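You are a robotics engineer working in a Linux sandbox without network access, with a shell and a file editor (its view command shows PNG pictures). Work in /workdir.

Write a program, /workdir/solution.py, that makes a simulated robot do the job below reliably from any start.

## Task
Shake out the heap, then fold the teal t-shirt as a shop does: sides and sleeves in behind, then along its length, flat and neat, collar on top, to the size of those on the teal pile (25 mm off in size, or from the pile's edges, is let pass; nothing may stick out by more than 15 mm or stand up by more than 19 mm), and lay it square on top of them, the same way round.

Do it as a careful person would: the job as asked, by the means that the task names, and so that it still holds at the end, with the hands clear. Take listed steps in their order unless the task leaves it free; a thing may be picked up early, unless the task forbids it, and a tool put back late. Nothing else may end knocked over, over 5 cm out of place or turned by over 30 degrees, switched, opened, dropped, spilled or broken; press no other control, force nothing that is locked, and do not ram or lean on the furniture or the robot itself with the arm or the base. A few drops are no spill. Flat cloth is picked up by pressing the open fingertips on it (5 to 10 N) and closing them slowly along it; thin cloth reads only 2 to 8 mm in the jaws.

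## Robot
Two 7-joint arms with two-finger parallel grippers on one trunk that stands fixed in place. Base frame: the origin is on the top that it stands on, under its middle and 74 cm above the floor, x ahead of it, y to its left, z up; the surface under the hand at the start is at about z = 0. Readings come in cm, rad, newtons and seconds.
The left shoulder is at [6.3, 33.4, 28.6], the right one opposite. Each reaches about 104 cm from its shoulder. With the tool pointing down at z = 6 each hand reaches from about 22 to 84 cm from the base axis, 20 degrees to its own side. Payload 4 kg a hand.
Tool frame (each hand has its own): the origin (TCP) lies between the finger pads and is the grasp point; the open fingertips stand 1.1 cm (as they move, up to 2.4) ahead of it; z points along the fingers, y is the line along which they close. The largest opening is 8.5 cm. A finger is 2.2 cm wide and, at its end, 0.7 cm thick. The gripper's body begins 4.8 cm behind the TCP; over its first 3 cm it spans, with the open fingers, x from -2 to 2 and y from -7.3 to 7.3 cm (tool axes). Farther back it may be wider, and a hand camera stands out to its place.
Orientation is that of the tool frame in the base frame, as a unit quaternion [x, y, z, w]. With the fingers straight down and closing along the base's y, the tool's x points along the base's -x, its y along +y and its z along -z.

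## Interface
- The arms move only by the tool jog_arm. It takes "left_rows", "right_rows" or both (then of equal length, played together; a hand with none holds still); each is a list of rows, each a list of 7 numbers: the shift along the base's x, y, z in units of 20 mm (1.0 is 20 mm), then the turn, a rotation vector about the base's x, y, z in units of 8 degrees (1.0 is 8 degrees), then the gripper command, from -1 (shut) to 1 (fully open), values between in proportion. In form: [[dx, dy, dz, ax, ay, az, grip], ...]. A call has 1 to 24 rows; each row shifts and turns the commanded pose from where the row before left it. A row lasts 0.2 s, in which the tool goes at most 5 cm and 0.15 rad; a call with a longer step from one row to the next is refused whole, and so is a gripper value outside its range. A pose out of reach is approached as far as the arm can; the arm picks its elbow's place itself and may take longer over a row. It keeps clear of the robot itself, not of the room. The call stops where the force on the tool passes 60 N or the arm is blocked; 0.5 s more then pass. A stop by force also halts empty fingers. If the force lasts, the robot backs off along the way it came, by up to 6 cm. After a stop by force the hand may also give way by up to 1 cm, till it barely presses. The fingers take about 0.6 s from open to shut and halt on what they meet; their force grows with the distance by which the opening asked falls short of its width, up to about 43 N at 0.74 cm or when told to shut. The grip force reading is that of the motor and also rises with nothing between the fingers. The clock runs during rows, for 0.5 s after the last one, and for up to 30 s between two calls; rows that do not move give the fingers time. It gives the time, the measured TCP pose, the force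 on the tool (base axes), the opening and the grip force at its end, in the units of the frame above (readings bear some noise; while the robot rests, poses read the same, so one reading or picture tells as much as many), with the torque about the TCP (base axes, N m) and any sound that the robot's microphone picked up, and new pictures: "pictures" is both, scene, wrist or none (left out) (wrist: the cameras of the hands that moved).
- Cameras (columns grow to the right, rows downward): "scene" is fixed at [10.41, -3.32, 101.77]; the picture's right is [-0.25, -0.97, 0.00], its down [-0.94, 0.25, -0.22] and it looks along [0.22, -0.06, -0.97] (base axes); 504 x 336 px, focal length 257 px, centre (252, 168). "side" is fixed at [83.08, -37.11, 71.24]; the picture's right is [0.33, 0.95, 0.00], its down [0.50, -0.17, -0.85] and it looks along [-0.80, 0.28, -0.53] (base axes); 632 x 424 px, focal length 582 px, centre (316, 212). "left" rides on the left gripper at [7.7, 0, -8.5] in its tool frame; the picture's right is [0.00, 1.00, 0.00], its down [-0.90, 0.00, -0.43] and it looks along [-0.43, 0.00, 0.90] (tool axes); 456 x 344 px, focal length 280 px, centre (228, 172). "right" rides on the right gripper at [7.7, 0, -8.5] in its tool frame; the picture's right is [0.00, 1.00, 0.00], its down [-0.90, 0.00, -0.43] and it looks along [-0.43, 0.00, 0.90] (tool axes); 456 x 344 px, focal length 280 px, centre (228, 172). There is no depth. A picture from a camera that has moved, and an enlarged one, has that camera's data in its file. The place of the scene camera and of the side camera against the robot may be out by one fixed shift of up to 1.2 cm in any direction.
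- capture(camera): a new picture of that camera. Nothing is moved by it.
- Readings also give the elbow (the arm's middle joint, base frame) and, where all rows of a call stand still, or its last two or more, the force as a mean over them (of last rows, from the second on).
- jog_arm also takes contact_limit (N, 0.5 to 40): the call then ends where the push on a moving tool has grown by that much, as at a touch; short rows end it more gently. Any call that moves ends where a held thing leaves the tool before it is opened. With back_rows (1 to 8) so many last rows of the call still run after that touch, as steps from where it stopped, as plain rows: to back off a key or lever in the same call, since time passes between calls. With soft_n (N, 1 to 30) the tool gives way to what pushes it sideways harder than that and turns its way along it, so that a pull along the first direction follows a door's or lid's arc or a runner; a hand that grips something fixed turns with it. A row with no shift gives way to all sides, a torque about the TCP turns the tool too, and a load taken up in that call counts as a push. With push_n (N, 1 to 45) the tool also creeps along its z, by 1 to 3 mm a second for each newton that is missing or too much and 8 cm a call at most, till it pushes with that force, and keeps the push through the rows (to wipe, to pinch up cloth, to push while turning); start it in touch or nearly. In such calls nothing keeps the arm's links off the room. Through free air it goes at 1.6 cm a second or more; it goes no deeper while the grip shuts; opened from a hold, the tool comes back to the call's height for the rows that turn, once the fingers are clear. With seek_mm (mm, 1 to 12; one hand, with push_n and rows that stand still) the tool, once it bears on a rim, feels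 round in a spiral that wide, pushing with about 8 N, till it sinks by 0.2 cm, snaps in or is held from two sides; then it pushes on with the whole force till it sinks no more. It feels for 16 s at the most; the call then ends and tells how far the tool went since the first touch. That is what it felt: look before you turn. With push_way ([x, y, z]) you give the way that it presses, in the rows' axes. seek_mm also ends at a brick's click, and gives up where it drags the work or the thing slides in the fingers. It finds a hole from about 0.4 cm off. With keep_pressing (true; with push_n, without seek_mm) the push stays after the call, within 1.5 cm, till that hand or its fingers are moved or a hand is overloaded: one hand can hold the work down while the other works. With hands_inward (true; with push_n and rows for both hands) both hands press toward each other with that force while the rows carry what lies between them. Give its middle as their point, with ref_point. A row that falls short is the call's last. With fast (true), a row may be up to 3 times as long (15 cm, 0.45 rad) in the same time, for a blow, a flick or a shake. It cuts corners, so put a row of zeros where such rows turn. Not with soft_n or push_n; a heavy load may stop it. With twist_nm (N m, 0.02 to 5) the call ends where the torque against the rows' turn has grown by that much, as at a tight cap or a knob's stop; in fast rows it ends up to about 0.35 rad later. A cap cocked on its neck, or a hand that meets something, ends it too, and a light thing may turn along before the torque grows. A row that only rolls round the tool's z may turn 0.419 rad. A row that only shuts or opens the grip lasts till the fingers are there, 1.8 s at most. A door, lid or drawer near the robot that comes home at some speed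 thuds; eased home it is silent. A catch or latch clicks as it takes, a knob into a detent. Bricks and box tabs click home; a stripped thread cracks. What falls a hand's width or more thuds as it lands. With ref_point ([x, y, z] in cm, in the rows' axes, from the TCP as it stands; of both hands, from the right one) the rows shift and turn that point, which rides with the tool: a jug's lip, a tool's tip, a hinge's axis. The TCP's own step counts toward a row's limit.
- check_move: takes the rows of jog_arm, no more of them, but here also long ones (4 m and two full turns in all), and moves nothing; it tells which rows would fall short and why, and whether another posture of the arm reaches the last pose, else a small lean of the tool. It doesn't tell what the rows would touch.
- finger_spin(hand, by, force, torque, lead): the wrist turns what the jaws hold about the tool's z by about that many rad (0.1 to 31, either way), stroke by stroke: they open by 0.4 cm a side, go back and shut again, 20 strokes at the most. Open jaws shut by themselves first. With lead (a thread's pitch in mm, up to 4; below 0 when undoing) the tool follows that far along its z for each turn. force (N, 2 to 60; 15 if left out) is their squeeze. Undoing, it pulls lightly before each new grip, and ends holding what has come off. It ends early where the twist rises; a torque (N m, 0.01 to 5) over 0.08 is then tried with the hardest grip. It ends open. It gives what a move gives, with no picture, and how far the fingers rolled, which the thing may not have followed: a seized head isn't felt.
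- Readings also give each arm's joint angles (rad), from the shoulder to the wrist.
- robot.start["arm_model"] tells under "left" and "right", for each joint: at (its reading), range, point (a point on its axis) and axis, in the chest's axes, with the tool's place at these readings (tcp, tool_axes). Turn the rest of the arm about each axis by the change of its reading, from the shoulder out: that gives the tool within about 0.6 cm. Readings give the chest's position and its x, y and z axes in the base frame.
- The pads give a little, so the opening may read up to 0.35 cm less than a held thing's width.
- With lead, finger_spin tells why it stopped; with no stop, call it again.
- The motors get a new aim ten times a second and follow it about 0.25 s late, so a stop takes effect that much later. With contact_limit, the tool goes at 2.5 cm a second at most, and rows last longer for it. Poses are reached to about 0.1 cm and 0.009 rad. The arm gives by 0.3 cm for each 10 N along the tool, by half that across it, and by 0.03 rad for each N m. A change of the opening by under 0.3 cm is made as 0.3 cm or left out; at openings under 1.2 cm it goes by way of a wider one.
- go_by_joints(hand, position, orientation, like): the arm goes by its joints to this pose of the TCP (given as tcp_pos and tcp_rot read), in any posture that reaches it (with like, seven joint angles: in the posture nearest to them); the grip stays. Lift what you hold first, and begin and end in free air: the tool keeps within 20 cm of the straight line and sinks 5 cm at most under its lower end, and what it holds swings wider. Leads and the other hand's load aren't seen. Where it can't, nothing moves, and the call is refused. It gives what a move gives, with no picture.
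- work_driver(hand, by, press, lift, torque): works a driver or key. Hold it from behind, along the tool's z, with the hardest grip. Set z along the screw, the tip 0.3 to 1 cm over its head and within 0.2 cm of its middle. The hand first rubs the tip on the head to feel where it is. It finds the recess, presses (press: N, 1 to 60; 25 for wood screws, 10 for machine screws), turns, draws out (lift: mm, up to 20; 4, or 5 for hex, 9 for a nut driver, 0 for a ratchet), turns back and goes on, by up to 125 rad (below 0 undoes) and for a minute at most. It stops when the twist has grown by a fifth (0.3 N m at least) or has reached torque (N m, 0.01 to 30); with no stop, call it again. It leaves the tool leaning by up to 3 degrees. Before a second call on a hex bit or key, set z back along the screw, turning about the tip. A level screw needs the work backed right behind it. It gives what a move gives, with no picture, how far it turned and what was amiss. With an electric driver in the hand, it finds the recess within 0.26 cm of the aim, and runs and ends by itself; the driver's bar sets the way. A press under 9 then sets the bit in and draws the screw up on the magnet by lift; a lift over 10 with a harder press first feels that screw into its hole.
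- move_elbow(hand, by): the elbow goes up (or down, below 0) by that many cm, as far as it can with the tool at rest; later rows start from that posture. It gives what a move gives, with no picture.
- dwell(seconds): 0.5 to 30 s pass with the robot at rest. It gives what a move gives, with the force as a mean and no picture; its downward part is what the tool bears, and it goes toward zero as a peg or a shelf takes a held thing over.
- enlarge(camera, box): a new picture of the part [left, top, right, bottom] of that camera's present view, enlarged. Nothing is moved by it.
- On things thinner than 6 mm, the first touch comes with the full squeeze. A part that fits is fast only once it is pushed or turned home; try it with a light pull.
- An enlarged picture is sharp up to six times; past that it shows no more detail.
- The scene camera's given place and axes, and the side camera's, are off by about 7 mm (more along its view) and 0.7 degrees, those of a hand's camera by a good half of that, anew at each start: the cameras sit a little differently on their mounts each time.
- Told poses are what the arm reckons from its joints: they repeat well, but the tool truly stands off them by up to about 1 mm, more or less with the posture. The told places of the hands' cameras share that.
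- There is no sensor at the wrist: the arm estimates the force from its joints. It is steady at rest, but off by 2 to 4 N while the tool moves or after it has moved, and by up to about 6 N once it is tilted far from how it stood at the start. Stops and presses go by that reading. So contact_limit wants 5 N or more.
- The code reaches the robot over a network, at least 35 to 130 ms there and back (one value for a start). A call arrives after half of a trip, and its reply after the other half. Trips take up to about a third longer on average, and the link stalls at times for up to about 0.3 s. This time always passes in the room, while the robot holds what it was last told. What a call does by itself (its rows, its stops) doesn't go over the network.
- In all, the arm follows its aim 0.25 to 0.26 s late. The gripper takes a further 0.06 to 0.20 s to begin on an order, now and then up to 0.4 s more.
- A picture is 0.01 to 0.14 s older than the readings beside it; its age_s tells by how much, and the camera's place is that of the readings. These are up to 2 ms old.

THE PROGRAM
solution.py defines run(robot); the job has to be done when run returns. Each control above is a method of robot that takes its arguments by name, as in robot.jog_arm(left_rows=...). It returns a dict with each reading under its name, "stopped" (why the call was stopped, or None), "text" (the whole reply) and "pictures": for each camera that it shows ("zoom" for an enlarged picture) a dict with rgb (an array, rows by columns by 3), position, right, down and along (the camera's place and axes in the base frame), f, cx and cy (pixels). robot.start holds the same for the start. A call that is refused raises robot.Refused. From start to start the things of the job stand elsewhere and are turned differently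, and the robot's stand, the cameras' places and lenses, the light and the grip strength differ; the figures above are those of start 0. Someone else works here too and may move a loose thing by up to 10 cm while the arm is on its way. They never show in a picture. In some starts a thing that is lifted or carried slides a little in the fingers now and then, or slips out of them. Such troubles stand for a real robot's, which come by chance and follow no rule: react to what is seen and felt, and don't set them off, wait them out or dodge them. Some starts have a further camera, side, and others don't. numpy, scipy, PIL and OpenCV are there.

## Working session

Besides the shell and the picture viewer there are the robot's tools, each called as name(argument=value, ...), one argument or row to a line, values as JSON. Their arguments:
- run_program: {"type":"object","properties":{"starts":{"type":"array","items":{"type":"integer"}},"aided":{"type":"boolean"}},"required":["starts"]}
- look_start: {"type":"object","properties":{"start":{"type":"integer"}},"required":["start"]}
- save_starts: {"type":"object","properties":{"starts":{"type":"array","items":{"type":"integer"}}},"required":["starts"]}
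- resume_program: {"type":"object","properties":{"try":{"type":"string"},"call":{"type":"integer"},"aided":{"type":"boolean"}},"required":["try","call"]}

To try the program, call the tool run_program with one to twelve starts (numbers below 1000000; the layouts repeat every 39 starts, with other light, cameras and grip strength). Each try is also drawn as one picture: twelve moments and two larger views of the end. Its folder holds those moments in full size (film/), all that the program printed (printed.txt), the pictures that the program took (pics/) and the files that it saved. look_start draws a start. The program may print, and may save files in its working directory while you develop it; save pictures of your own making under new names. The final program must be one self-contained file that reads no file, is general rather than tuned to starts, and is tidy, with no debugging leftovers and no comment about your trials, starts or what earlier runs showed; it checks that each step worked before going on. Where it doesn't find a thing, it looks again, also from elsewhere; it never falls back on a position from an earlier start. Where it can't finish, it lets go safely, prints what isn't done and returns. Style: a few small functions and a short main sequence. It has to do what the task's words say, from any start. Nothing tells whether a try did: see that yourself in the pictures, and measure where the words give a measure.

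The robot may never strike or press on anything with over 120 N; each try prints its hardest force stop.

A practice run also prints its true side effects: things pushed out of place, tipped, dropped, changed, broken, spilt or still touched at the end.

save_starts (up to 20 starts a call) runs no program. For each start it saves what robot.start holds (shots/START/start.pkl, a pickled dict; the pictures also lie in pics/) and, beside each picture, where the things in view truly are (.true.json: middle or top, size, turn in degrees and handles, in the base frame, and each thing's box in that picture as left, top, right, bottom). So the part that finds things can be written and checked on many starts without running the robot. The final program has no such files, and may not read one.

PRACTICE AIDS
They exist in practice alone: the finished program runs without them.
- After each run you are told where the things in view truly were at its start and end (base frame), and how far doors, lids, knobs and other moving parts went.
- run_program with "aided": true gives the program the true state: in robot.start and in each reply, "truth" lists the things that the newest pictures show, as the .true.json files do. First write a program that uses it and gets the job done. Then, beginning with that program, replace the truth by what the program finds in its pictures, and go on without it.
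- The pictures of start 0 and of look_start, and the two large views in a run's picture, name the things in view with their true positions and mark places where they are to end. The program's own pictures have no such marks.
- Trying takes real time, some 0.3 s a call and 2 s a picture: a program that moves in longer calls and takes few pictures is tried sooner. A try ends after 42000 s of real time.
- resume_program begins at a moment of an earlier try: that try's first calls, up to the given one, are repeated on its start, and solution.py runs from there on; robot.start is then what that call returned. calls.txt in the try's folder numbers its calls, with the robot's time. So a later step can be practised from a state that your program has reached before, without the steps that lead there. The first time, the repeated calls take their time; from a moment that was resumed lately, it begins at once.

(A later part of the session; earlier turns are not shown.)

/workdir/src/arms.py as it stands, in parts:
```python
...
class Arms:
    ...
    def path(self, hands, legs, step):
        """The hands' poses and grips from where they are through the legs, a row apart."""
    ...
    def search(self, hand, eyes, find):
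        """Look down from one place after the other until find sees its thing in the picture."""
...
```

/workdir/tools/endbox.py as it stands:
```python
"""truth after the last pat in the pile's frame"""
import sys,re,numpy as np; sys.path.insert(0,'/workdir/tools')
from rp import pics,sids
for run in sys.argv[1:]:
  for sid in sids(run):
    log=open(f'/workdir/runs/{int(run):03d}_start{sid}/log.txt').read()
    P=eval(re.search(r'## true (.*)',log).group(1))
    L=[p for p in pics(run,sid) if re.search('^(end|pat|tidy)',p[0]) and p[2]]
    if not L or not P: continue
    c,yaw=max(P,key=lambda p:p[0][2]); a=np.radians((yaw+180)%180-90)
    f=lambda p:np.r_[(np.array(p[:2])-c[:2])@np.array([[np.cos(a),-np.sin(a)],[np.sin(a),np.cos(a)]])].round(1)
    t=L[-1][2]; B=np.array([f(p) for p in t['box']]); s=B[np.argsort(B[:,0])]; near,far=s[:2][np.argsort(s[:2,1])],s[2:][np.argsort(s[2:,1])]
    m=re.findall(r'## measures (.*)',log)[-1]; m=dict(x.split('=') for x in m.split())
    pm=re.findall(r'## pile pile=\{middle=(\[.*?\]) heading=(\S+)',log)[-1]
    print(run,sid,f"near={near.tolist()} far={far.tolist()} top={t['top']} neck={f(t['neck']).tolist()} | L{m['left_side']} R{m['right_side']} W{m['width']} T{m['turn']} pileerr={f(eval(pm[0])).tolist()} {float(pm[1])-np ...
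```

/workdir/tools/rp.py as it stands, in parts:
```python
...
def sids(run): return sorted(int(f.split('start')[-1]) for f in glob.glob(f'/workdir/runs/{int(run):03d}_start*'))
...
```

```bash
cd /workdir; cat > tools/steps.py <<'E'
"""measures after every mending step"""
import sys,re; sys.path.insert(0,'/workdir/tools')
from rp import sids
run=sys.argv[1]
for sid in sids(run):
    L=open(f'/workdir/runs/{int(run):03d}_start{sid}/log.txt').read().splitlines(); top=''; ex=''
    for l in L:
        if l.startswith('## variant'): print('==',sid,re.sub("[{}' ]",'',l[11:]))
        if 'PIC tidy' in l and ' top ' in l: top=re.search(r'neck (\[.*?\]) .* top (\S+)',l).groups()
        if l.startswith('## aside'): a=l[9:]
        if l.startswith('## tuck'): ex+=' '+l[8:]
        if l.startswith('## lumps'): n=l.count('[')-1
        if l.startswith('## measures'): m={k:float(v) for k,v in (x.split('=') for x in l[12:].split())}
        if l.startswith('## did'):
            w=re.search(r'what=(\S+)',l).group(1)
            print(f"  {w:10s} L{m['left_side']:5.1f} R{m['right_side']:5.1f} W{m['width']:5.1f} O{m['outline']:4.1f} H{m['height']:4.1f} len{m['length']:5.1f} fold{m['fold']:5.1f} col{m['collar']:5.1f} T{m['turn']:5.1f}",*top[::-1],a if w=='square_up' else n if w=='pat_lumps' else ex[:150]); ex=''
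E
python tools/steps.py 024; python tools/endbox.py 024; grep -c -E "REFUSED|SHORT|SNAG" runs/024*/log.txt | tr '\n' ' '; cat tools/edges.py
```

```text
== 234 taper:2.0,gain:1.4,deep:1.5,camera:0,slip:None,layout:0
  lay        L -0.1 R  3.0 W  1.8 O 0.9 H 2.4 len  1.0 fold  1.4 col -0.2 T  4.0 8.8 [22.7, 23.3, 4.1] 
  square_up  L  0.6 R  2.5 W  1.2 O 0.8 H 1.4 len  0.1 fold  0.1 col -0.6 T  5.5 8.1 [22.5, 23.3, 4.1] left=-0.64 right=1.65 shift=1.6
  pat_lumps  L  0.6 R  1.9 W  1.8 O 1.2 H 0.8 len  0.7 fold  0.8 col -0.5 T  3.6 7.4 [22.3, 23.2, 4.1] 14
  square_up  L  0.6 R  2.5 W  1.5 O 0.9 H 1.0 len  1.3 fold  1.4 col -0.5 T  5.1 7.6 [22.1, 23.2, 4.1] left=-0.32 right=1.2 shift=1.06
  tuck_in    L  0.2 R -0.6 W -1.5 O 0.9 H 2.3 len  0.4 fold  0.5 col -0.5 T  4.7 8.3 [22.1, 23.2, 4.1]  side=1.0 at=[-6.9] most=0.55 side=-1.0 at=[-11.1, -8.4, -5.7, -1.8, 0.9, 3.6] most=2.45
  pat_lumps  L  0.2 R  0.7 W  0.3 O 0.6 H 1.5 len  0.9 fold  1.1 col -0.5 T  4.6 7.5 [21.6, 23.3, 4.1] 14
  pat_lumps  L  0.2 R  0.7 W  0.3 O 0.7 H 1.3 len  0.3 fold  0.5 col -0.5 T  4.0 7.5 [21.6, 23.3, 4.1] 1
== 236 taper:2.0,gain:1.4,deep:2.5,camera:0,slip:None,layout:2
  lay        L  1.1 R -0.3 W  0.4 O 0.9 H 1.9 len  0.2 fold  1.0 col  0.2 T -2.1 7.7 [30.7, 40.9, 4.1] 
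  square_up  L  1.6 R -0.1 W  0.4 O 1.7 H 1.9 len  0.3 fold  1.0 col  0.1 T -4.0 7.8 [30.7, 40.5, 4.1] left=0.78 right=-0.74 shift=-1.06
  pat_lumps  L  1.4 R -0.1 W  0.7 O 1.3 H 0.9 len  0.4 fold  1.0 col  0.1 T -3.5 7.1 [30.7, 40.5, 4.1] 14
  tuck_in    L -1.1 R  2.4 W  0.7 O 1.1 H 1.4 len -0.0 fold  1.3 col  0.7 T  1.7 7.5 [31.5, 37.7, 4.1]  side=1.0 at=[-13.5, -9.3, -6.6, -3.9, -1.2, 2.7, 6.0] most=1.35
  pat_lumps  L -0.5 R  2.0 W  1.0 O 0.7 H 1.1 len -0.2 fold  1.0 col  0.7 T  1.7 7.0 [31.5, 37.7, 4.1] 11
  tuck_in    L -0.5 R  2.4 W  1.0 O 1.2 H 2.5 len  0.1 fold  1.3 col  0.7 T  1.4 8.3 [31.5, 37.9, 4.1]  side=-1.0 at=[-11.4, -8.7, -5.4, -2.7, 0.0] most=2.05
  pat_lumps  L -0.5 R  2.4 W  1.0 O 0.8 H 1.6 len  0.1 fold  1.3 col  0.7 T  1.5 7.1 [31.5, 38.0, 4.1] 8
  pat_lumps  L -0.5 R  2.4 W  1.0 O 0.8 H 1.1 len -0.2 fold  1.0 col  0.7 T  1.2 7.1 [31.5, 38.0, 4.1] 1
== 240 taper:2.0,gain:1.4,deep:0.7,camera:0,slip:None,layout:6
  lay        L  0.8 R -0.8 W -0.9 O 1.0 H 2.9 len  1.0 fold  1.5 col -0.1 T -6.5 8.4 [36.1, 40.3, 4.1] 
  square_up  L  0.6 R -0.2 W -0.0 O 0.9 H 2.3 len  0.8 fold  1.2 col -0.2 T -6.2 8.1 [36.3, 39.8, 4.1] left=0.25 right=-1.22 shift=-1.03
  pat_lumps  L  1.8 R -0.6 W  0.9 O 1.2 H 1.2 len  0.6 fold  0.9 col -0.3 T -6.5 7.3 [36.2, 39.8, 4.1] 14
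  tuck_in    L  0.2 R -0.6 W -0.9 O 0.8 H 1.8 len  0.7 fold  0.9 col -0.4 T -6.4 7.3 [36.2, 39.8, 4.1]  side=1.0 at=[-10.5, -6.6, -2.1] most=1.75
  pat_lumps  L  0.6 R -0.6 W -0.3 O 0.6 H 1.2 len  0.7 fold  0.9 col -0.4 T -6.6 7.3 [35.9, 39.8, 4.1] 14
  pat_lumps  L  0.8 R -0.6 W -0.3 O 1.0 H 1.1 len  0.7 fold  0.9 col -0.4 T -6.3 7.3 [35.9, 39.8, 4.1] 4
== 241 taper:2.0,gain:1.4,deep:2.5,camera:-90,slip:None,layout:7
  lay        L -0.6 R  1.6 W  0.4 O 1.1 H 2.4 len -0.3 fold  1.2 col  0.9 T -3.5 8.5 [29.5, 29.7, 4.1] 
  square_up  L -0.0 R  1.9 W  1.6 O 1.4 H 1.8 len -0.7 fold  0.9 col  0.9 T -3.6 8.1 [29.6, 30.1, 4.1] left=-1.12 right=0.16 shift=0.9
  pat_lumps  L -0.3 R  2.5 W  1.6 O 1.5 H 1.1 len -0.2 fold  1.2 col  0.8 T -3.4 7.3 [29.5, 29.8, 4.1] 14
  square_up  L -0.0 R  2.5 W  2.2 O 1.5 H 1.2 len -0.5 fold  0.9 col  0.8 T -3.5 7.4 [29.5, 30.2, 4.1] left=-0.67 right=0.76 shift=1.0
  tuck_in    L -0.0 R -0.2 W -1.1 O 0.9 H 2.1 len -0.2 fold  1.2 col  0.8 T -3.1 8.4 [29.5, 30.2, 4.1]  side=-1.0 at=[-7.8, -5.1, -2.4, 0.3, 3.0, 5.7] most=2.48
  pat_lumps  L -0.0 R  0.1 W -0.5 O 0.9 H 1.0 len -0.1 fold  1.2 col  0.7 T -4.6 7.2 [29.4, 30.1, 4.1] 14
  pat_lumps  L -0.0 R  0.1 W -0.8 O 0.9 H 1.0 len -0.1 fold  1.2 col  0.7 T -4.5 7.2 [29.4, 30.1, 4.1] 3
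== 245 taper:3.4,gain:1.4,deep:0.7,camera:0,slip:(1,right),layout:11
  lay        L  0.4 R -0.1 W -0.3 O 0.8 H 1.4 len  0.1 fold  0.1 col -0.6 T -0.1 7.6 [34.5, 20.3, 4.1] 
  pat_lumps  L  0.7 R -0.1 W  0.0 O 0.6 H 0.9 len  0.2 fold  0.1 col -0.7 T  0.2 7.3 [34.5, 20.3, 4.1] 14
  tuck_in    L  0.1 R -0.1 W -0.6 O 0.9 H 0.9 len  0.5 fold  0.4 col -0.7 T  0.2 7.3 [34.5, 20.3, 4.1]  side=1.0 at=[-8.4, -5.7] most=0.7
  pat_lumps  L  0.7 R -0.1 W  0.0 O 0.8 H 1.7 len  1.2 fold  1.0 col -0.8 T  1.1 7.1 [34.4, 20.2, 4.1] 12
  pat_lumps  L  0.7 R  0.2 W  0.0 O 0.8 H 1.1 len  1.2 fold  1.0 col -0.8 T  0.9 7.1 [34.4, 20.2, 4.1] 2
== 249 taper:3.4,gain:1.4,deep:2.5,camera:0,slip:(2,right),layout:15
  lay        L  0.4 R  1.1 W  1.2 O 1.3 H 1.8 len  0.6 fold  1.4 col  0.2 T -5.3 8.1 [31.6, 35.6, 4.1] 
  pat_lumps  L  1.0 R  1.4 W  1.5 O 1.5 H 1.2 len  0.1 fold  0.5 col -0.2 T -5.0 7.4 [31.6, 35.6, 4.1] 14
  tuck_in    L -0.2 R -0.4 W -1.2 O 1.1 H 2.1 len  0.5 fold  1.1 col -0.1 T -5.4 8.4 [31.6, 35.6, 4.1]  side=1.0 at=[-12.6, -9.9, -7.2, -3.9, -1.2] most=1.0 side=-1.0 at=[-2.4, 1.5] most=1.4
  pat_lumps  L  0.1 R -0.1 W -0.6 O 0.5 H 1.2 len -0.3 fold  0.1 col -0.2 T -6.3 7.4 [31.6, 35.5, 4.1] 14
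  pat_lumps  L  0.1 R -0.1 W -0.6 O 0.5 H 1.0 len  0.0 fold  0.5 col -0.2 T -5.8 7.0 [31.5, 35.5, 4.1] 10
== 250 taper:2.0,gain:1.4,deep:1.5,camera:0,slip:None,layout:16
  lay        L  1.8 R  0.1 W  1.2 O 0.9 H 1.6 len  1.7 fold  1.4 col -0.9 T -2.4 7.7 [35.1, 30.6, 4.1] 
  pat_lumps  L  2.0 R  0.3 W  1.8 O 1.1 H 1.3 len  1.6 fold  1.1 col -1.1 T -3.7 7.7 [35.0, 30.5, 4.1] 14
  tuck_in    L  0.2 R  0.3 W -0.3 O 0.8 H 2.2 len  1.1 fold  0.8 col -0.9 T -3.3 8.4 [35.1, 29.9, 4.1]  side=1.0 at=[-10.8, -8.1, -5.4, -2.7, 0.0, 3.9] most=2.05 side=-1.0 at=[-9.0, -6.0] most=0.35
  pat_lumps  L  1.1 R  0.7 W  0.9 O 1.1 H 1.3 len  1.2 fold  0.8 col -1.0 T -4.2 7.8 [35.1, 29.9, 4.1] 14
  tuck_in    L  0.2 R  1.6 W  1.2 O 1.3 H 1.2 len  1.4 fold  1.1 col -0.9 T -4.3 7.8 [35.1, 29.7, 4.1]  side=1.0 at=[-4.8] most=1.15
  pat_lumps  L  0.8 R  0.7 W  0.9 O 1.1 H 1.2 len  1.4 fold  1.1 col -1.0 T -3.9 7.7 [35.1, 29.7, 4.1] 5
== 253 taper:3.4,gain:1.4,deep:2.5,camera:0,slip:None,layout:19
  lay        L  1.2 R  2.2 W  2.9 O 0.8 H 1.5 len  1.4 fold  1.3 col -0.7 T -2.6 7.5 [24.5, 41.6, 4.1] 
  pat_lumps  L  0.9 R  2.8 W  2.9 O 0.7 H 2.5 len  1.3 fold  0.7 col -1.2 T -5.7 7.3 [24.5, 41.6, 4.1] 14
  tuck_in    L -0.6 R -0.5 W -2.2 O 0.8 H 2.6 len  1.5 fold  1.0 col -1.1 T -5.7 8.8 [24.3, 41.7, 4.1]  side=1.0 at=[-13.5, -9.9, -5.4, -2.7] most=0.94 side=-1.0 at=[-13.5, -10.5, -7.5, -4.8, -2.1, 0.6] most=2.84
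  pat_lumps  L  0.3 R  0.1 W  0.2 O 0.7 H 1.9 len  1.4 fold  1.0 col -1.0 T -6.3 7.1 [24.3, 41.7, 4.1] 14
  pat_lumps  L  0.3 R  0.7 W  0.8 O 0.8 H 1.8 len  1.8 fold  1.3 col -1.1 T -6.1 7.1 [24.3, 41.7, 4.1] 11
  pat_lumps  L  0.3 R  0.7 W  0.8 O 0.8 H 2.0 len  1.5 fold  1.0 col -1.1 T -6.0 7.1 [24.3, 41.7, 4.1] 1
== 254 taper:3.4,gain:1.4,deep:1.5,camera:0,slip:(2,left),layout:20
  lay        L -0.2 R  0.8 W  0.3 O 0.9 H 2.1 len  0.5 fold  0.6 col -0.5 T -5.3 8.0 [30.7, 25.0, 4.1] 
  square_up  L -0.2 R  1.1 W  0.3 O 0.8 H 1.8 len  0.8 fold  0.9 col -0.5 T -5.5 7.9 [31.0, 25.7, 4.1] left=-0.74 right=0.7 shift=1.01
  pat_lumps  L  0.1 R  1.4 W  0.9 O 0.6 H 1.3 len  0.2 fold  0.3 col -0.5 T -5.2 7.7 [30.8, 25.5, 4.1] 14
  tuck_in    L -0.2 R -0.7 W -1.2 O 0.8 H 2.6 len -0.1 fold  0.0 col -0.5 T -4.7 8.5 [30.8, 25.6, 4.1]  side=-1.0 at=[-12.6, -9.9, -6.9, -4.2, -1.5, 1.2] most=1.4
  pat_lumps  L  0.1 R  0.8 W  0.0 O 0.5 H 1.2 len  0.8 fold  0.9 col -0.5 T -5.1 7.2 [30.8, 25.6, 4.1] 14
  pat_lumps  L  0.1 R  0.5 W  0.3 O 0.5 H 0.9 len  0.7 fold  0.9 col -0.4 T -5.3 7.1 [30.8, 25.6, 4.1] 8
== 255 taper:3.4,gain:1.4,deep:1.5,camera:-90,slip:None,layout:21
  lay        L -0.6 R  3.5 W  2.3 O 1.7 H 1.5 len -0.2 fold  0.1 col -0.4 T  4.2 8.0 [22.8, 19.6, 4.1] 
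  square_up  L  1.6 R  3.1 W  2.9 O 1.7 H 1.4 len -0.1 fold -0.2 col -0.7 T  3.7 8.1 [22.9, 20.8, 4.1] left=-0.88 right=1.95 shift=1.98
  pat_lumps  L  0.3 R  2.9 W  2.3 O 1.4 H 1.5 len -0.2 fold -0.2 col -0.6 T  2.5 7.5 [22.9, 20.7, 4.1] 14
  tuck_in    L  0.3 R  0.1 W  0.2 O 0.8 H 1.3 len -0.3 fold  0.1 col -0.2 T  0.2 7.7 [23.4, 22.2, 4.1]  side=1.0 at=[-13.2, -10.5] most=1.55 side=-1.0 at=[-6.0, -3.3, 0.0, 2.7, 5.4] most=2.85
  pat_lumps  L  1.2 R  0.5 W  0.8 O 0.9 H 1.2 len -0.3 fold  0.1 col -0.2 T  0.6 7.3 [23.3, 22.1, 4.1] 14
  tuck_in    L -0.2 R  1.9 W  0.8 O 1.5 H 1.9 len -0.2 fold  0.4 col -0.0 T  2.9 7.9 [23.4, 21.1, 4.1]  side=1.0 at=[-12.6, -9.0] most=1.55
  pat_lumps  L  0.1 R  1.9 W  1.4 O 1.5 H 3.2 len -0.2 fold  0.4 col  0.0 T  2.8 7.1 [23.4, 21.1, 4.1] 10
  pat_lumps  L  0.1 R  2.2 W  2.0 O 1.7 H 1.2 len -0.0 fold  0.4 col -0.2 T  3.0 7.1 [23.4, 21.1, 4.1] 1
== 259 taper:2.0,gain:1.4,deep:1.5,camera:-90,slip:None,layout:25
  lay        L -0.8 R -0.4 W -1.5 O 0.8 H 1.5 len -1.0 fold -0.6 col -0.2 T -0.0 7.8 [27.9, 34.9, 4.1] 
  pat_lumps  L -0.5 R  0.2 W -0.6 O 1.0 H 0.9 len -0.9 fold -0.6 col -0.3 T -0.8 7.4 [27.7, 34.8, 4.1] 14
  pat_lumps  L -0.5 R  0.2 W -0.9 O 0.8 H 0.9 len -0.9 fold -0.6 col -0.3 T -0.2 7.4 [27.7, 34.8, 4.1] 3
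  pat_lumps  L -0.5 R  0.2 W -0.9 O 0.8 H 1.0 len -0.9 fold -0.6 col -0.3 T -0.2 7.4 [27.7, 34.8, 4.1] 1
== 264 taper:3.4,gain:1.4,deep:1.5,camera:0,slip:None,layout:30
  lay        L  1.5 R  0.7 W  1.6 O 1.2 H 2.4 len -0.1 fold  0.3 col -0.2 T  0.1 8.3 [32.4, 32.5, 4.1] 
  square_up  L  1.5 R  2.2 W  3.1 O 1.8 H 1.6 len -0.0 fold  0.3 col -0.2 T -0.5 7.7 [32.5, 32.2, 4.1] left=1.31 right=-0.16 shift=-1.03
  pat_lumps  L  1.8 R  1.0 W  2.5 O 0.6 H 0.9 len -0.0 fold  0.3 col -0.3 T -1.2 7.2 [32.5, 32.1, 4.1] 14
  tuck_in    L  0.6 R -0.5 W -0.5 O 0.8 H 2.2 len -0.1 fold  0.3 col -0.2 T -0.2 8.3 [32.5, 31.8, 4.1]  side=1.0 at=[-12.0, -8.4, -5.7, -3.0, -0.3, 2.4] most=2.12 side=-1.0 at=[-12.9, -9.0, -6.3, -3.6] most=1.02
  pat_lumps  L  1.2 R  1.3 W  1.6 O 0.6 H 0.8 len  0.3 fold  0.6 col -0.2 T -0.3 7.1 [32.5, 31.8, 4.1] 14
  tuck_in    L  0.3 R  1.3 W  1.0 O 1.0 H 1.1 len  0.4 fold  0.9 col -0.1 T  1.4 7.1 [32.5, 31.1, 4.1]  side=1.0 at=[-12.6] most=1.22 side=-1.0 at=[-9.6] most=1.32
  pat_lumps  L  0.0 R  1.3 W  1.0 O 0.7 H 0.9 len  0.4 fold  0.9 col -0.1 T  1.6 7.1 [32.5, 31.1, 4.1] 3
024 234 near=[[-14.5, -13.2], [-14.9, 12.1]] far=[[18.8, -12.8], [17.9, 13.5]] top=7.5 neck=[-15.3, -1.1] | L0.25 R0.65 W0.3 T4.04 pileerr=[0.4, 0.4] -0.0
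024 236 near=[[-12.9, -14.2], [-14.5, 13.0]] far=[[19.9, -12.5], [19.2, 13.3]] top=7.1 neck=[-15.0, -0.9] | L-0.45 R2.35 W1.0 T1.16 pileerr=[0.0, 0.4] -0.2
024 240 near=[[-16.7, -11.5], [-14.5, 13.7]] far=[[17.3, -13.6], [18.8, 12.1]] top=7.3 neck=[-16.3, 0.6] | L0.85 R-0.55 W-0.3 T-6.28 pileerr=[-0.3, -0.3] -1.0
024 241 near=[[-13.9, -11.3], [-12.6, 14.0]] far=[[18.1, -14.2], [19.4, 11.2]] top=7.2 neck=[-14.9, 1.4] | L-0.02 R0.08 W-0.84 T-4.48 pileerr=[0.2, -0.5] -0.6
024 245 near=[[-14.3, -12.9], [-16.1, 14.6]] far=[[19.2, -12.3], [18.0, 13.6]] top=7.1 neck=[-16.4, -0.3] | L0.7 R0.2 W0.0 T0.95 pileerr=[0.2, 0.3] 0.6
024 249 near=[[-15.2, -11.7], [-13.1, 13.3]] far=[[19.2, -13.4], [19.6, 11.8]] top=7.0 neck=[-15.7, 1.3] | L0.1 R-0.1 W-0.6 T-5.79 pileerr=[0.3, -0.0] -1.0
024 250 near=[[-15.4, -13.8], [-15.7, 13.9]] far=[[17.8, -14.3], [19.1, 13.5]] top=7.7 neck=[-17.1, 0.5] | L0.85 R0.65 W0.9 T-3.91 pileerr=[0.1, 0.3] -1.0
024 253 near=[[-14.5, -14.6], [-15.3, 13.8]] far=[[18.5, -12.4], [19.3, 13.0]] top=7.1 neck=[-17.0, 2.2] | L0.34 R0.74 W0.79 T-5.97 pileerr=[0.3, 0.6] 0.6
024 254 near=[[-14.9, -13.8], [-13.1, 14.6]] far=[[19.3, -13.5], [19.2, 12.0]] top=7.1 neck=[-15.7, 0.7] | L0.1 R0.5 W0.3 T-5.27 pileerr=[0.9, -0.0] -1.0
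024 255 near=[[-13.1, -13.2], [-15.0, 14.1]] far=[[18.7, -13.1], [17.4, 13.1]] top=7.1 neck=[-15.6, 0.0] | L0.05 R2.25 W2.0 T2.97 pileerr=[0.6, -0.4] -0.1
024 259 near=[[-14.5, -11.8], [-14.7, 15.0]] far=[[17.5, -12.0], [17.2, 12.5]] top=7.4 neck=[-15.3, -0.1] | L-0.5 R0.2 W-0.9 T-0.2 pileerr=[0.2, 0.5] 0.0
024 264 near=[[-13.3, -14.8], [-14.0, 15.0]] far=[[19.6, -13.2], [17.9, 12.7]] top=7.1 neck=[-15.8, -1.3] | L0.02 R1.32 W1.04 T1.61 pileerr=[0.4, 0.1] -0.5
runs/024_start234/log.txt:0 runs/024_start236/log.txt:1 runs/024_start240/log.txt:0 runs/024_start241/log.txt:0 runs/024_start245/log.txt:0 runs/024_start249/log.txt:0 runs/024_start250/log.txt:0 runs/024_start253/log.txt:0 runs/024_start254/log.txt:0 runs/024_start255/log.txt:0 runs/024_start259/log.txt:0 runs/024_start264/log.txt:0 """edges.py RUN index: shirt_on outline of the index-th survey after the lay, over the picture"""
import sys,re,os; sys.path.insert(0,os.path.dirname(__file__))
from rp import *
from types import SimpleNamespace as NS
G={}; exec(open('/workdir/src/core.py').read(),G); way=G['way']
run=sys.argv[1]; idx=int(sys.argv[2]); ims=[]
for sid in sids(run):
    log=open(f'/workdir/runs/{int(run):03d}_start{sid}/log.txt').read()
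    E=[p for p in pics(run,sid) if re.search('^(pat|tidy)',p[0])]
    if not E: continue
    m=re.findall(r'## pile pile=\{middle=(\[.*?\]) heading=(\S+) length=(\S+) width=(\S+) top=(\S+) hem_y=\S+ print=(\[.*?\])',log)[-1]
    pile=NS(middle=np.array(eval(m[0])),heading=float(m[1]),length=float(m[2]),width=float(m[3]),top=float(m[4]),print=np.array(eval(m[5])))
    k=(2*idx)%len(E); P=[load(p[1]) for p in E[k:k+2]]; rel=G['Relief'](P,pile); shirt=rel.shirt_on(pile)
    im=np.uint8(np.clip(G['lookup'](P[0],P[0]['rgb'],rel.xyz+np.clip(rel.z,3,7)[...,None]*G['UP']),0,255))
    im=np.uint8(np.clip(im*(150/np.percentile(im[shirt][:,1],60)),0,255))
    hm=cv2.applyColorMap(np.uint8(np.clip((rel.z-pile.top+2)*50,0,255)),cv2.COLORMAP_JET)[...,::-1]*rel.cloth[...,None]
    out=[]
    for a in (im,hm):
        a=np.ascontiguousarray(cv2.resize(np.uint8(a)[::-1,::-1],None,fx=2,fy=2)); s=cv2.resize(np.uint8(shirt[::-1,::-1]),None,fx=2,fy=2,interpolation=cv2.INTER_NEAREST)
        cv2.drawContours(a,cv2.findContours(s,cv2.RETR_EXTERNAL,cv2.CHAIN_APPROX_NONE)[0],-1,(255,0,255),1); out.append(a)
    a=np.hstack(out); cv2.putText(a,str(sid),(3,14),0,0.5,(255,0,255),2); ims.append(a)
    rows=abs(rel.u[:,0]+7)<5.5
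    L,R=(np.where(shirt,s*rel.v,0)[rows].max(1) for s in (1,-1)); pp=rel.print_pose()-pile.print
    t=E[k][2]; n=(np.array(t['neck'])-pile.middle)@way(pile.heading+90) if t else 0
    print(sid,'max L %.1f R %.1f -> %.1f | med L %.1f R %.1f -> %.1f | print v %.1f turn %.1f -> %.1f | true neck %.1f'%(L.max(),R.max(),(L.max()-R.max())/2,np.median(L),np.median(R),(np.median(L)-np.median(R))/2,pp[1],pp[2],pp[1]-17*np.radians(pp[2]),n))
save('/workdir/view/a.png',tile(ims,3))
```

```bash
cd /workdir; ls; wc -l src/*.py solution.py; cat tools/build.sh; ls tools; ls -d */ 
```

```text
model
old
pics
runs
shots
solution.py
src
start0
tools
view
   209 src/arms.py
   128 src/base.py
   329 src/core.py
    62 src/dev.py
    11 src/e1.py
    20 src/e2.py
    64 src/e3.py
   204 src/e4.py
     4 src/ident.py
   453 src/main.py
     5 src/plan.py
    24 src/plan_kin.py
     1 src/st.py
  1053 solution.py
  2567 total
cd /workdir; cat src/core.py src/arms.py src/main.py src/dev.py > solution.py
build.sh
common.py
diag.py
edges.py
endbox.py
endnum.py
fake.py
faketruth.py
foldaim.py
grips.py
hang.py
hem.py
hem2.py
hm.py
k0.py
last.py
lg.py
nth.py
outline.py
pics.py
pk.py
pknum.py
rp.py
sheet.py
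sheet2.py
steps.py
stereo.py
summ.py
t1.py
t2.py
trace.py
model/
old/
pics/
runs/
shots/
src/
start0/
tools/
view/
```

```bash
cd /workdir; cat src/core.py
```

```text
"""Shake out a heaped t-shirt, fold it like those on the pile and lay it on top of them.

Lengths are in cm and headings in degrees from the base's x. Places on the shirt are (u, v): u runs
from the collar's points to the hem and v from the middle to the side.
"""
from contextlib import suppress
from itertools import product
from types import SimpleNamespace

import cv2
import numpy as np
from scipy import ndimage, optimize
from scipy.spatial import distance
from scipy.spatial.transform import Rotation

HANDS = ("left", "right")
SIDE = {"left": 1, "right": -1}
UP, STILL = np.array([0.0, 0.0, 1.0]), np.zeros(3)
PITCH, ROLL = (1, 0, 0), (0, 1, 0)
ROUNDS = 3  # how often the job is begun at the most
EMPTY = 0.1  # jaws that read less hold nothing
CELL, CORNER = 0.3, np.array([0.0, -90.0])  # the grid of a plan

LENGTH, HALF_HEM = 67.5, 22.7
COLLAR = [(2.0, -9.7), (0.0, -7.7), (1.7, -4.5), (2.2, 0.0), (1.7, 4.5), (0.0, 7.7), (2.0, 9.7)]
SLEEVE = [(28.2, -25.5), (29.8, -29.6), (18.5, -35.2), (16.5, -34.8), (6.8, -20.8), (4.5, -15.5)]


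class Trouble(Exception):
    """A step did not work."""


def require(ok, trouble):
    if not ok:
        raise Trouble(trouble)


# ---------------------------------------------------------------- geometry

def unit(v):
    return np.asarray(v, float) / (np.linalg.norm(v) + 1e-12)


def way(heading):
    return np.array([np.cos(np.radians(heading)), np.sin(np.radians(heading)), 0.0])


def bearing(v):
    return np.degrees(np.arctan2(v[1], v[0]))


def at_height(p, z=0.0):
    return np.array([p[0], p[1], z], float)


def tool(fingers, camera):
    """Tool orientation from the way the fingers point and the side that the camera is on."""
    z = unit(fingers)
    y = unit(np.cross(z, camera))
    return Rotation.from_matrix(np.column_stack([np.cross(y, z), y, z]))


def posture(hand, p, rot):
    """Joint angles that reach a pose with the elbow on top."""
    side, axes, upper, fore = SIDE[hand], rot.as_matrix(), 42.08, 31.44
    wrist = np.asarray(p, float) - 30.95 * axes[:, 2] - [6.0, 33.0 * side, 28.57]
    d, swing = np.linalg.norm(wrist), np.arctan2(wrist[1], wrist[0])
    q4 = np.arccos(np.clip((d * d - upper ** 2 - fore ** 2) / (2 * upper * fore), -1, 1))
    q2 = np.arccos(wrist[2] / d) - np.arctan2(fore * np.sin(q4), upper + fore * np.cos(q4))
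    m = Rotation.from_euler("ZY", [swing, q2 + q4]).as_matrix().T @ axes * [-1, -1, 1]
    q5, q6, q7 = np.arctan2(m[1, 2], m[0, 2]), np.arccos(np.clip(m[2, 2], -1, 1)), np.arctan2(m[2, 1], -m[2, 0])
    if abs(q5) > 2.2:
        q5, q6, q7 = q5 - np.pi * np.sign(q5), -q6, q7 - np.pi * np.sign(q7)
    return np.array([-side * swing, q2, 0.0, q4, side * q5, q6, side * q7])


def aim(hand, p, rot, about=None):
    """The orientation nearest to rot that the arm can hold at p, tilted about the given tool axis if that will do.

    rot may be the camera's heading, for fingers that point down.
    """
    rot = rot if isinstance(rot, Rotation) else tool(-UP, way(rot))
    outward = np.cross(unit([p[0] - 6.0, p[1] - 33.0 * SIDE[hand], 0.0]), UP)
    tilts = [(rot.apply(about), t) for t in sorted(range(-84, 85, 3), key=abs) if about]
    tilts += [(outward, t) for t in sorted(range(-60, 125, 3), key=abs)]
    best = (-np.inf, None)
    for axis, tilt in tilts:
        tilted = Rotation.from_rotvec(axis * np.radians(tilt)) * rot
        q = posture(hand, p, tilted)
        room = min(2.44 - q[3], q[3] - 0.52, 1.92 - abs(q[5]), q[1] + 0.8)
        if room >= 0:
            return tilted
        best = max(best, (room, tilted), key=lambda b: b[0])
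    return best[1]


def pitched(heading, camera, pitch):
    """Fingers down and then turned toward heading by pitch."""
    return Rotation.from_rotvec(-np.radians(pitch) * way(heading + 90)) * tool(-UP, way(camera))


def links(hand, p, rot):
    """Points along the middle of the arm, from its shoulder to its gripper and toward its camera."""
    shoulder, (swing, lean) = np.array([6.0, 33.0 * SIDE[hand], 28.57]), posture(hand, p, rot)[:2]
    elbow = shoulder + 42.08 * (np.sin(lean) * way(-SIDE[hand] * np.degrees(swing)) + np.cos(lean) * UP)
    joints = [shoulder, elbow, p - rot.apply([0, 0, 30.95]), p - rot.apply([0, 0, 8]), p + rot.apply([4, 0, -9])]
    return np.concatenate([np.linspace(a, b, 10) for a, b in zip(joints, joints[1:])])


def by_tips(targets, about=PITCH, *grip, apart=14.5):
    """Poses that put each hand's shut fingertips at its (place, orientation), leaning sideways if that keeps the arms apart."""
    def pose(hand, roll):
        p, rot = targets[hand]
        rot = rot if isinstance(rot, Rotation) else tool(-UP, way(rot))
        rot = aim(hand, p + 2.4 * UP, rot * Rotation.from_euler("y", roll, degrees=True), about)
        return (p - rot.apply([0, 0, 2.4]), rot, *grip)

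    poses = {hand: pose(hand, 0) for hand in targets}
    if len(poses) < 2 or distance.cdist(*[links(hand, *poses[hand][:2]) for hand in HANDS]).min() > apart:
        return poses
    choices = [[(roll, pose(hand, roll)) for roll in range(-24, 25, 6)] for hand in HANDS]
    choices = [[(roll, pose, links(hand, *pose[:2])) for roll, pose in c] for hand, c in zip(HANDS, choices)]
    best = max(product(*choices), key=lambda c: min(apart, distance.cdist(c[0][2], c[1][2]).min()) - (c[0][0] ** 2 + c[1][0] ** 2) / 400)
    return {hand: c[1] for hand, c in zip(HANDS, best)}


def view_pose(eye, target, top=(1.0, 0.0, 0.0)):
    """Tool pose that puts a hand camera at eye, looking at target."""
    along = unit(np.subtract(target, eye))
    rot = tool(along, top) * Rotation.from_euler("y", 25.5, degrees=True)
    return np.asarray(eye, float) - rot.apply([7.7, 0.0, -8.5]), rot


def meeting_point(lines):
    """The point nearest to lines given as (point, direction)."""
    across = [np.eye(3) - np.outer(unit(d), unit(d)) for _, d in lines]
    return np.linalg.solve(sum(across), sum(a @ p for a, (p, _) in zip(across, lines)))


# ---------------------------------------------------------------- seeing

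def colours(pic):
    """Masks of the cloth, print included, and of the print's yellow, and the brightness."""
    r, g, b = cv2.split(cv2.GaussianBlur(np.asarray(pic["rgb"], np.float32), (0, 0), 0.9) + 1.5)
    teal = ndimage.binary_opening((r < 0.70 * g) & (b > 0.72 * g) & (b < 1.5 * g))
    yellow = (r > 1.4 * b) & (g > 1.3 * b) & (r > g[teal].sum() / max(teal.sum(), 1))
    within = ndimage.binary_closing(teal, iterations=16)
    cloth = ndimage.binary_fill_holes(teal | within & ndimage.binary_dilation(yellow & within, iterations=4))
    return cloth, cloth & yellow, g


def cloth_in_fingers(pic):
    """Whether a hand's picture shows cloth behind its fingertips."""
    top, left, right = np.int32([pic["cy"] + 0.3 * pic["f"], pic["cx"] - 0.35 * pic["f"], pic["cx"] + 0.35 * pic["f"]])
    return colours(pic)[0][top:, left:right].mean() > 0.08


def rays(pic, cols, rows):
    a, b = (np.asarray(cols) + 0.5 - pic["cx"]) / pic["f"], (np.asarray(rows) + 0.5 - pic["cy"]) / pic["f"]
    return np.multiply.outer(a, pic["right"]) + np.multiply.outer(b, pic["down"]) + pic["along"]


def lookup(pic, image, xyz):
    """What an image that is laid over the picture shows at these points."""
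    d = xyz - pic["position"]
    depth = np.maximum(d @ pic["along"], 1e-3)
    cols, rows = (np.float32(pic[c] - 0.5 + pic["f"] * (d @ pic[axis]) / depth) for c, axis in (("cx", "right"), ("cy", "down")))
    return cv2.remap(np.float32(image), cols, rows, cv2.INTER_LINEAR)


def area(mask):
    return mask.sum() * CELL ** 2


def largest(mask):
    labels, count = ndimage.label(mask)
    return labels == 1 + np.argmax(np.bincount(labels.ravel())[1:]) if count else mask


class Plan:
    """A picture redrawn as seen from straight above, true for what lies at height z."""

    def __init__(self, pic, z=0.5):
        self.eye = np.asarray(pic["position"], float)
        x, y = np.meshgrid(CORNER[0] + CELL * np.arange(310), CORNER[1] + CELL * np.arange(560), indexing="ij")
        self.xyz = np.stack([x, y, np.full_like(x, z)], -1)
        cloth, yellow, light = (lookup(pic, image, self.xyz) for image in colours(pic))
        self.cloth, self.yellow, self.light = cloth > 0.5, yellow > 0.5, light
        self.seen = light > 0

    def keep(self, mask):
        """Take only the largest piece of cloth within mask for the shirt."""
        self.seen &= mask | ~self.cloth
        self.cloth = largest(self.cloth & mask)
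        self.yellow &= self.cloth
        require(area(self.cloth) > 150, "the shirt is not in sight")
        return self

    def keep_pile(self):
        """Take only the piece of cloth that is most like a rectangle with the print on it."""
        labels, _ = ndimage.label(self.cloth)
        printed = np.nonzero(np.bincount(labels[self.yellow], minlength=1) * CELL ** 2 > 25)[0]
        fill = {k: (labels == k).sum() / np.prod(cv2.minAreaRect(np.argwhere(labels == k))[1]) for k in printed}
        require(max(fill.values(), default=0) > 0.88, "the pile is not in sight")
        return self.keep(labels == max(fill, key=fill.get))

    def inside(self, box, margin):
        d = self.xyz - box.middle
        return ((abs(d @ way(box.heading)) < box.length / 2 + margin)
                & (abs(d @ way(box.heading + 90)) < box.width / 2 + margin))

    def sample(self, image, points):
        cells = (np.asarray(points)[..., :2] - CORNER) / CELL
        return ndimage.map_coordinates(image, np.moveaxis(cells, -1, 0), order=1, output=float)

    def rim(self):
        return self.xyz[self.cloth & ~ndimage.binary_erosion(self.cloth)]

    def edge(self, start, direction):
        """Where the cloth ends on the way from a point on it."""
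        line = start + np.outer(np.arange(0, 90, 0.1), direction)
        return line[np.argmax(self.sample(np.float32(self.cloth), line) < 0.5)]

    def fit(self, outline, headings, near=None):
        """Where a part of the shirt's outline lies best, near a place if one is given: origin, heading of u and how well, up to 1."""
        outline = np.asarray(outline, float)
        run = np.r_[0, np.cumsum(np.linalg.norm(np.diff(outline, axis=0), axis=1))]
        points = np.column_stack([np.interp(np.linspace(0, run[-1], int(run[-1] / 0.7)), run, c) for c in outline.T])
        inward = np.gradient(points, axis=0) @ [[0, -1], [1, 0]] / 0.7
        depth = CELL * (ndimage.distance_transform_edt(self.cloth) - ndimage.distance_transform_edt(~self.cloth))
        depth = ndimage.gaussian_filter(depth, 1)

        def score(origins, heading):
            axes = np.array([way(heading), way(heading + 90)])[:, :2]
            on, within = (self.sample(depth, origins[..., None, :2] + (points + s * inward) @ axes) for s in (0, 1))
            return (np.clip(2 * (within - on), 0, 1) / (1 + (on / 0.7) ** 2)).mean(-1)

        rim, found = self.rim(), []
        for heading in headings:
            origins = np.concatenate([rim - p @ [way(heading), way(heading + 90)] for p in points[7::16]])
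            scores = score(origins, heading) * (near is None or np.linalg.norm(origins - near, axis=1) < 9)
            found.append((scores.max(), np.r_[origins[scores.argmax(), :2], heading]))
        first = max(found, key=lambda f: f[0])[1]
        best = optimize.minimize(lambda p: -score(p[:2], p[2]), first, method="Nelder-Mead",
                                 options={"initial_simplex": first + np.vstack([np.zeros(3), np.diag([0.5, 0.5, 2])]), "xatol": 0.05, "fatol": 1e-3})
        return at_height(best.x), best.x[2], -best.fun


class Relief:
    """Heights round the pile on a grid of its own axes, found by matching the cloth's grain in two pictures."""

    def __init__(self, pics, pile):
        self.u, self.v = np.meshgrid(np.arange(-24, 24, CELL), np.arange(-20, 20, CELL), indexing="ij")
        self.xyz = pile.middle + self.u[..., None] * way(pile.heading) + self.v[..., None] * way(pile.heading + 90)
        grains, levels = [self.grain(pic) for pic in pics], np.arange(0, 12, 0.1)
        match = [np.prod([lookup(pic, grain, self.xyz + z * UP) for pic, grain in zip(pics, grains)], 0) for z in levels]
        match = ndimage.gaussian_filter(np.array(match), (2, 3, 3))
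        rough = ndimage.median_filter(levels[match.argmax(0)], 15)
        self.z = ndimage.median_filter(levels[np.argmax(match - 0.03 * (levels[:, None, None] - rough) ** 2, 0)], 5)
        seen = [[lookup(pic, mask, self.xyz + self.z[..., None] * UP) > 0.5 for mask in colours(pic)[:2]] for pic in pics]
        self.cloth, self.yellow = np.all(seen, 0)

    @staticmethod
    def grain(pic):
        g = np.log(np.asarray(pic["rgb"], np.float32).sum(2) + 10)
        g = cv2.GaussianBlur(g, (0, 0), 0.7) - cv2.GaussianBlur(g, (0, 0), 2.5)
        return g / (np.sqrt(cv2.GaussianBlur(g * g, (0, 0), 3)) + 1e-4)

    def print_pose(self):
        """The middle (u, v) of the print's stripes and their turn."""
        require(area(self.yellow) > 20, "the shirt's front is not on top")
        places = np.array([self.u[self.yellow], self.v[self.yellow]])
        spread = np.cov(places)
        return np.r_[places.mean(1), bearing([spread[1, 1] - spread[0, 0], -2 * spread[0, 1]]) / 2]

    def shirt_on(self, pile):
        """Mask of what lies on the pile or reaches out over its edges."""
        beyond = (abs(self.u) > pile.length / 2 + 0.8) | (abs(self.v) > pile.width / 2 + 0.8)
        raised = self.cloth & (self.z - pile.top > np.where(beyond, -2.0, 0.35))
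        return largest(ndimage.binary_opening(ndimage.binary_fill_holes(raised), iterations=3))

    def excess(self, pile):
        """How far each cell of the laid shirt stands above its usual level."""
        inner = ndimage.binary_erosion(self.shirt_on(pile), iterations=2)
        require(area(inner) > 300, "the shirt does not lie on the pile")
        return np.where(inner, self.z - min(np.median(self.z[inner]), pile.top + 2.2), 0)

    def overhang(self, pile):
        """How far the laid shirt reaches out over the pile's left and right edges, row by row."""
        return np.array([np.where(self.shirt_on(pile), s * self.v, 0).max(1) - pile.width / 2 for s in (1, -1)])


def peaks(values, places, least, apart):
    """The cells of the highest values over least whose places lie so far apart."""
    values, cells = values.copy(), []
    while values.max() > least and len(cells) < 14:
        cells.append(np.unravel_index(values.argmax(), values.shape))
        values[np.linalg.norm(places - places[cells[-1]], axis=-1) < apart] = 0
    return cells


def lowest_ray(pic, holder):
    """The line of sight to the lowest tip of the cloth that hangs from holder."""
    cloth = colours(pic)[0]
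    rows, cols = np.nonzero(cloth)
    d, to_holder = rays(pic, cols, rows), at_height(holder - pic["position"])
    points = d * (to_holder @ to_holder / np.maximum(d @ to_holder, 1e-6))[:, None]
    cloth[rows, cols] = (np.linalg.norm(points[:, :2] - to_holder[:2], axis=1) < 24) & (points[:, 2] + pic["position"][2] > 15)
    hanging = largest(cloth)[rows, cols]
    require(hanging.sum() > 300, "no cloth hangs from the hand")
    points = points[hanging]
    return np.asarray(pic["position"], float), points[points[:, 2] < points[:, 2].min() + 0.7].mean(0) - 0.4 * UP


def box_round(plan):
    """The smallest rectangle round the cloth; its heading points from the collar past the print."""
    middle, size, turn = cv2.minAreaRect(np.float32(plan.xyz[plan.cloth][:, :2]))
    middle, heading = at_height(middle), turn + (90 if size[1] > size[0] else 0)
    if plan.yellow.any() and (plan.xyz[plan.yellow].mean(0) - middle) @ way(heading) < 0:
        heading += 180
    return SimpleNamespace(middle=middle, heading=bearing(way(heading)), length=max(size), width=min(size))


def table_end(plan, y):
    """The x at which the bright table top gives way to the floor, round the line at y."""
    light = np.where(plan.seen & ~plan.cloth & (abs(plan.xyz[..., 1] - y) < 12.5), plan.light, np.nan)
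    known = np.isfinite(light).sum(1) > 20
    x, drop = plan.xyz[known, 0, 0], -np.gradient(ndimage.gaussian_filter1d(np.nanmedian(light[known], 1), 2))
    return x[np.argmax(np.where(x > 45, drop, 0))]
```

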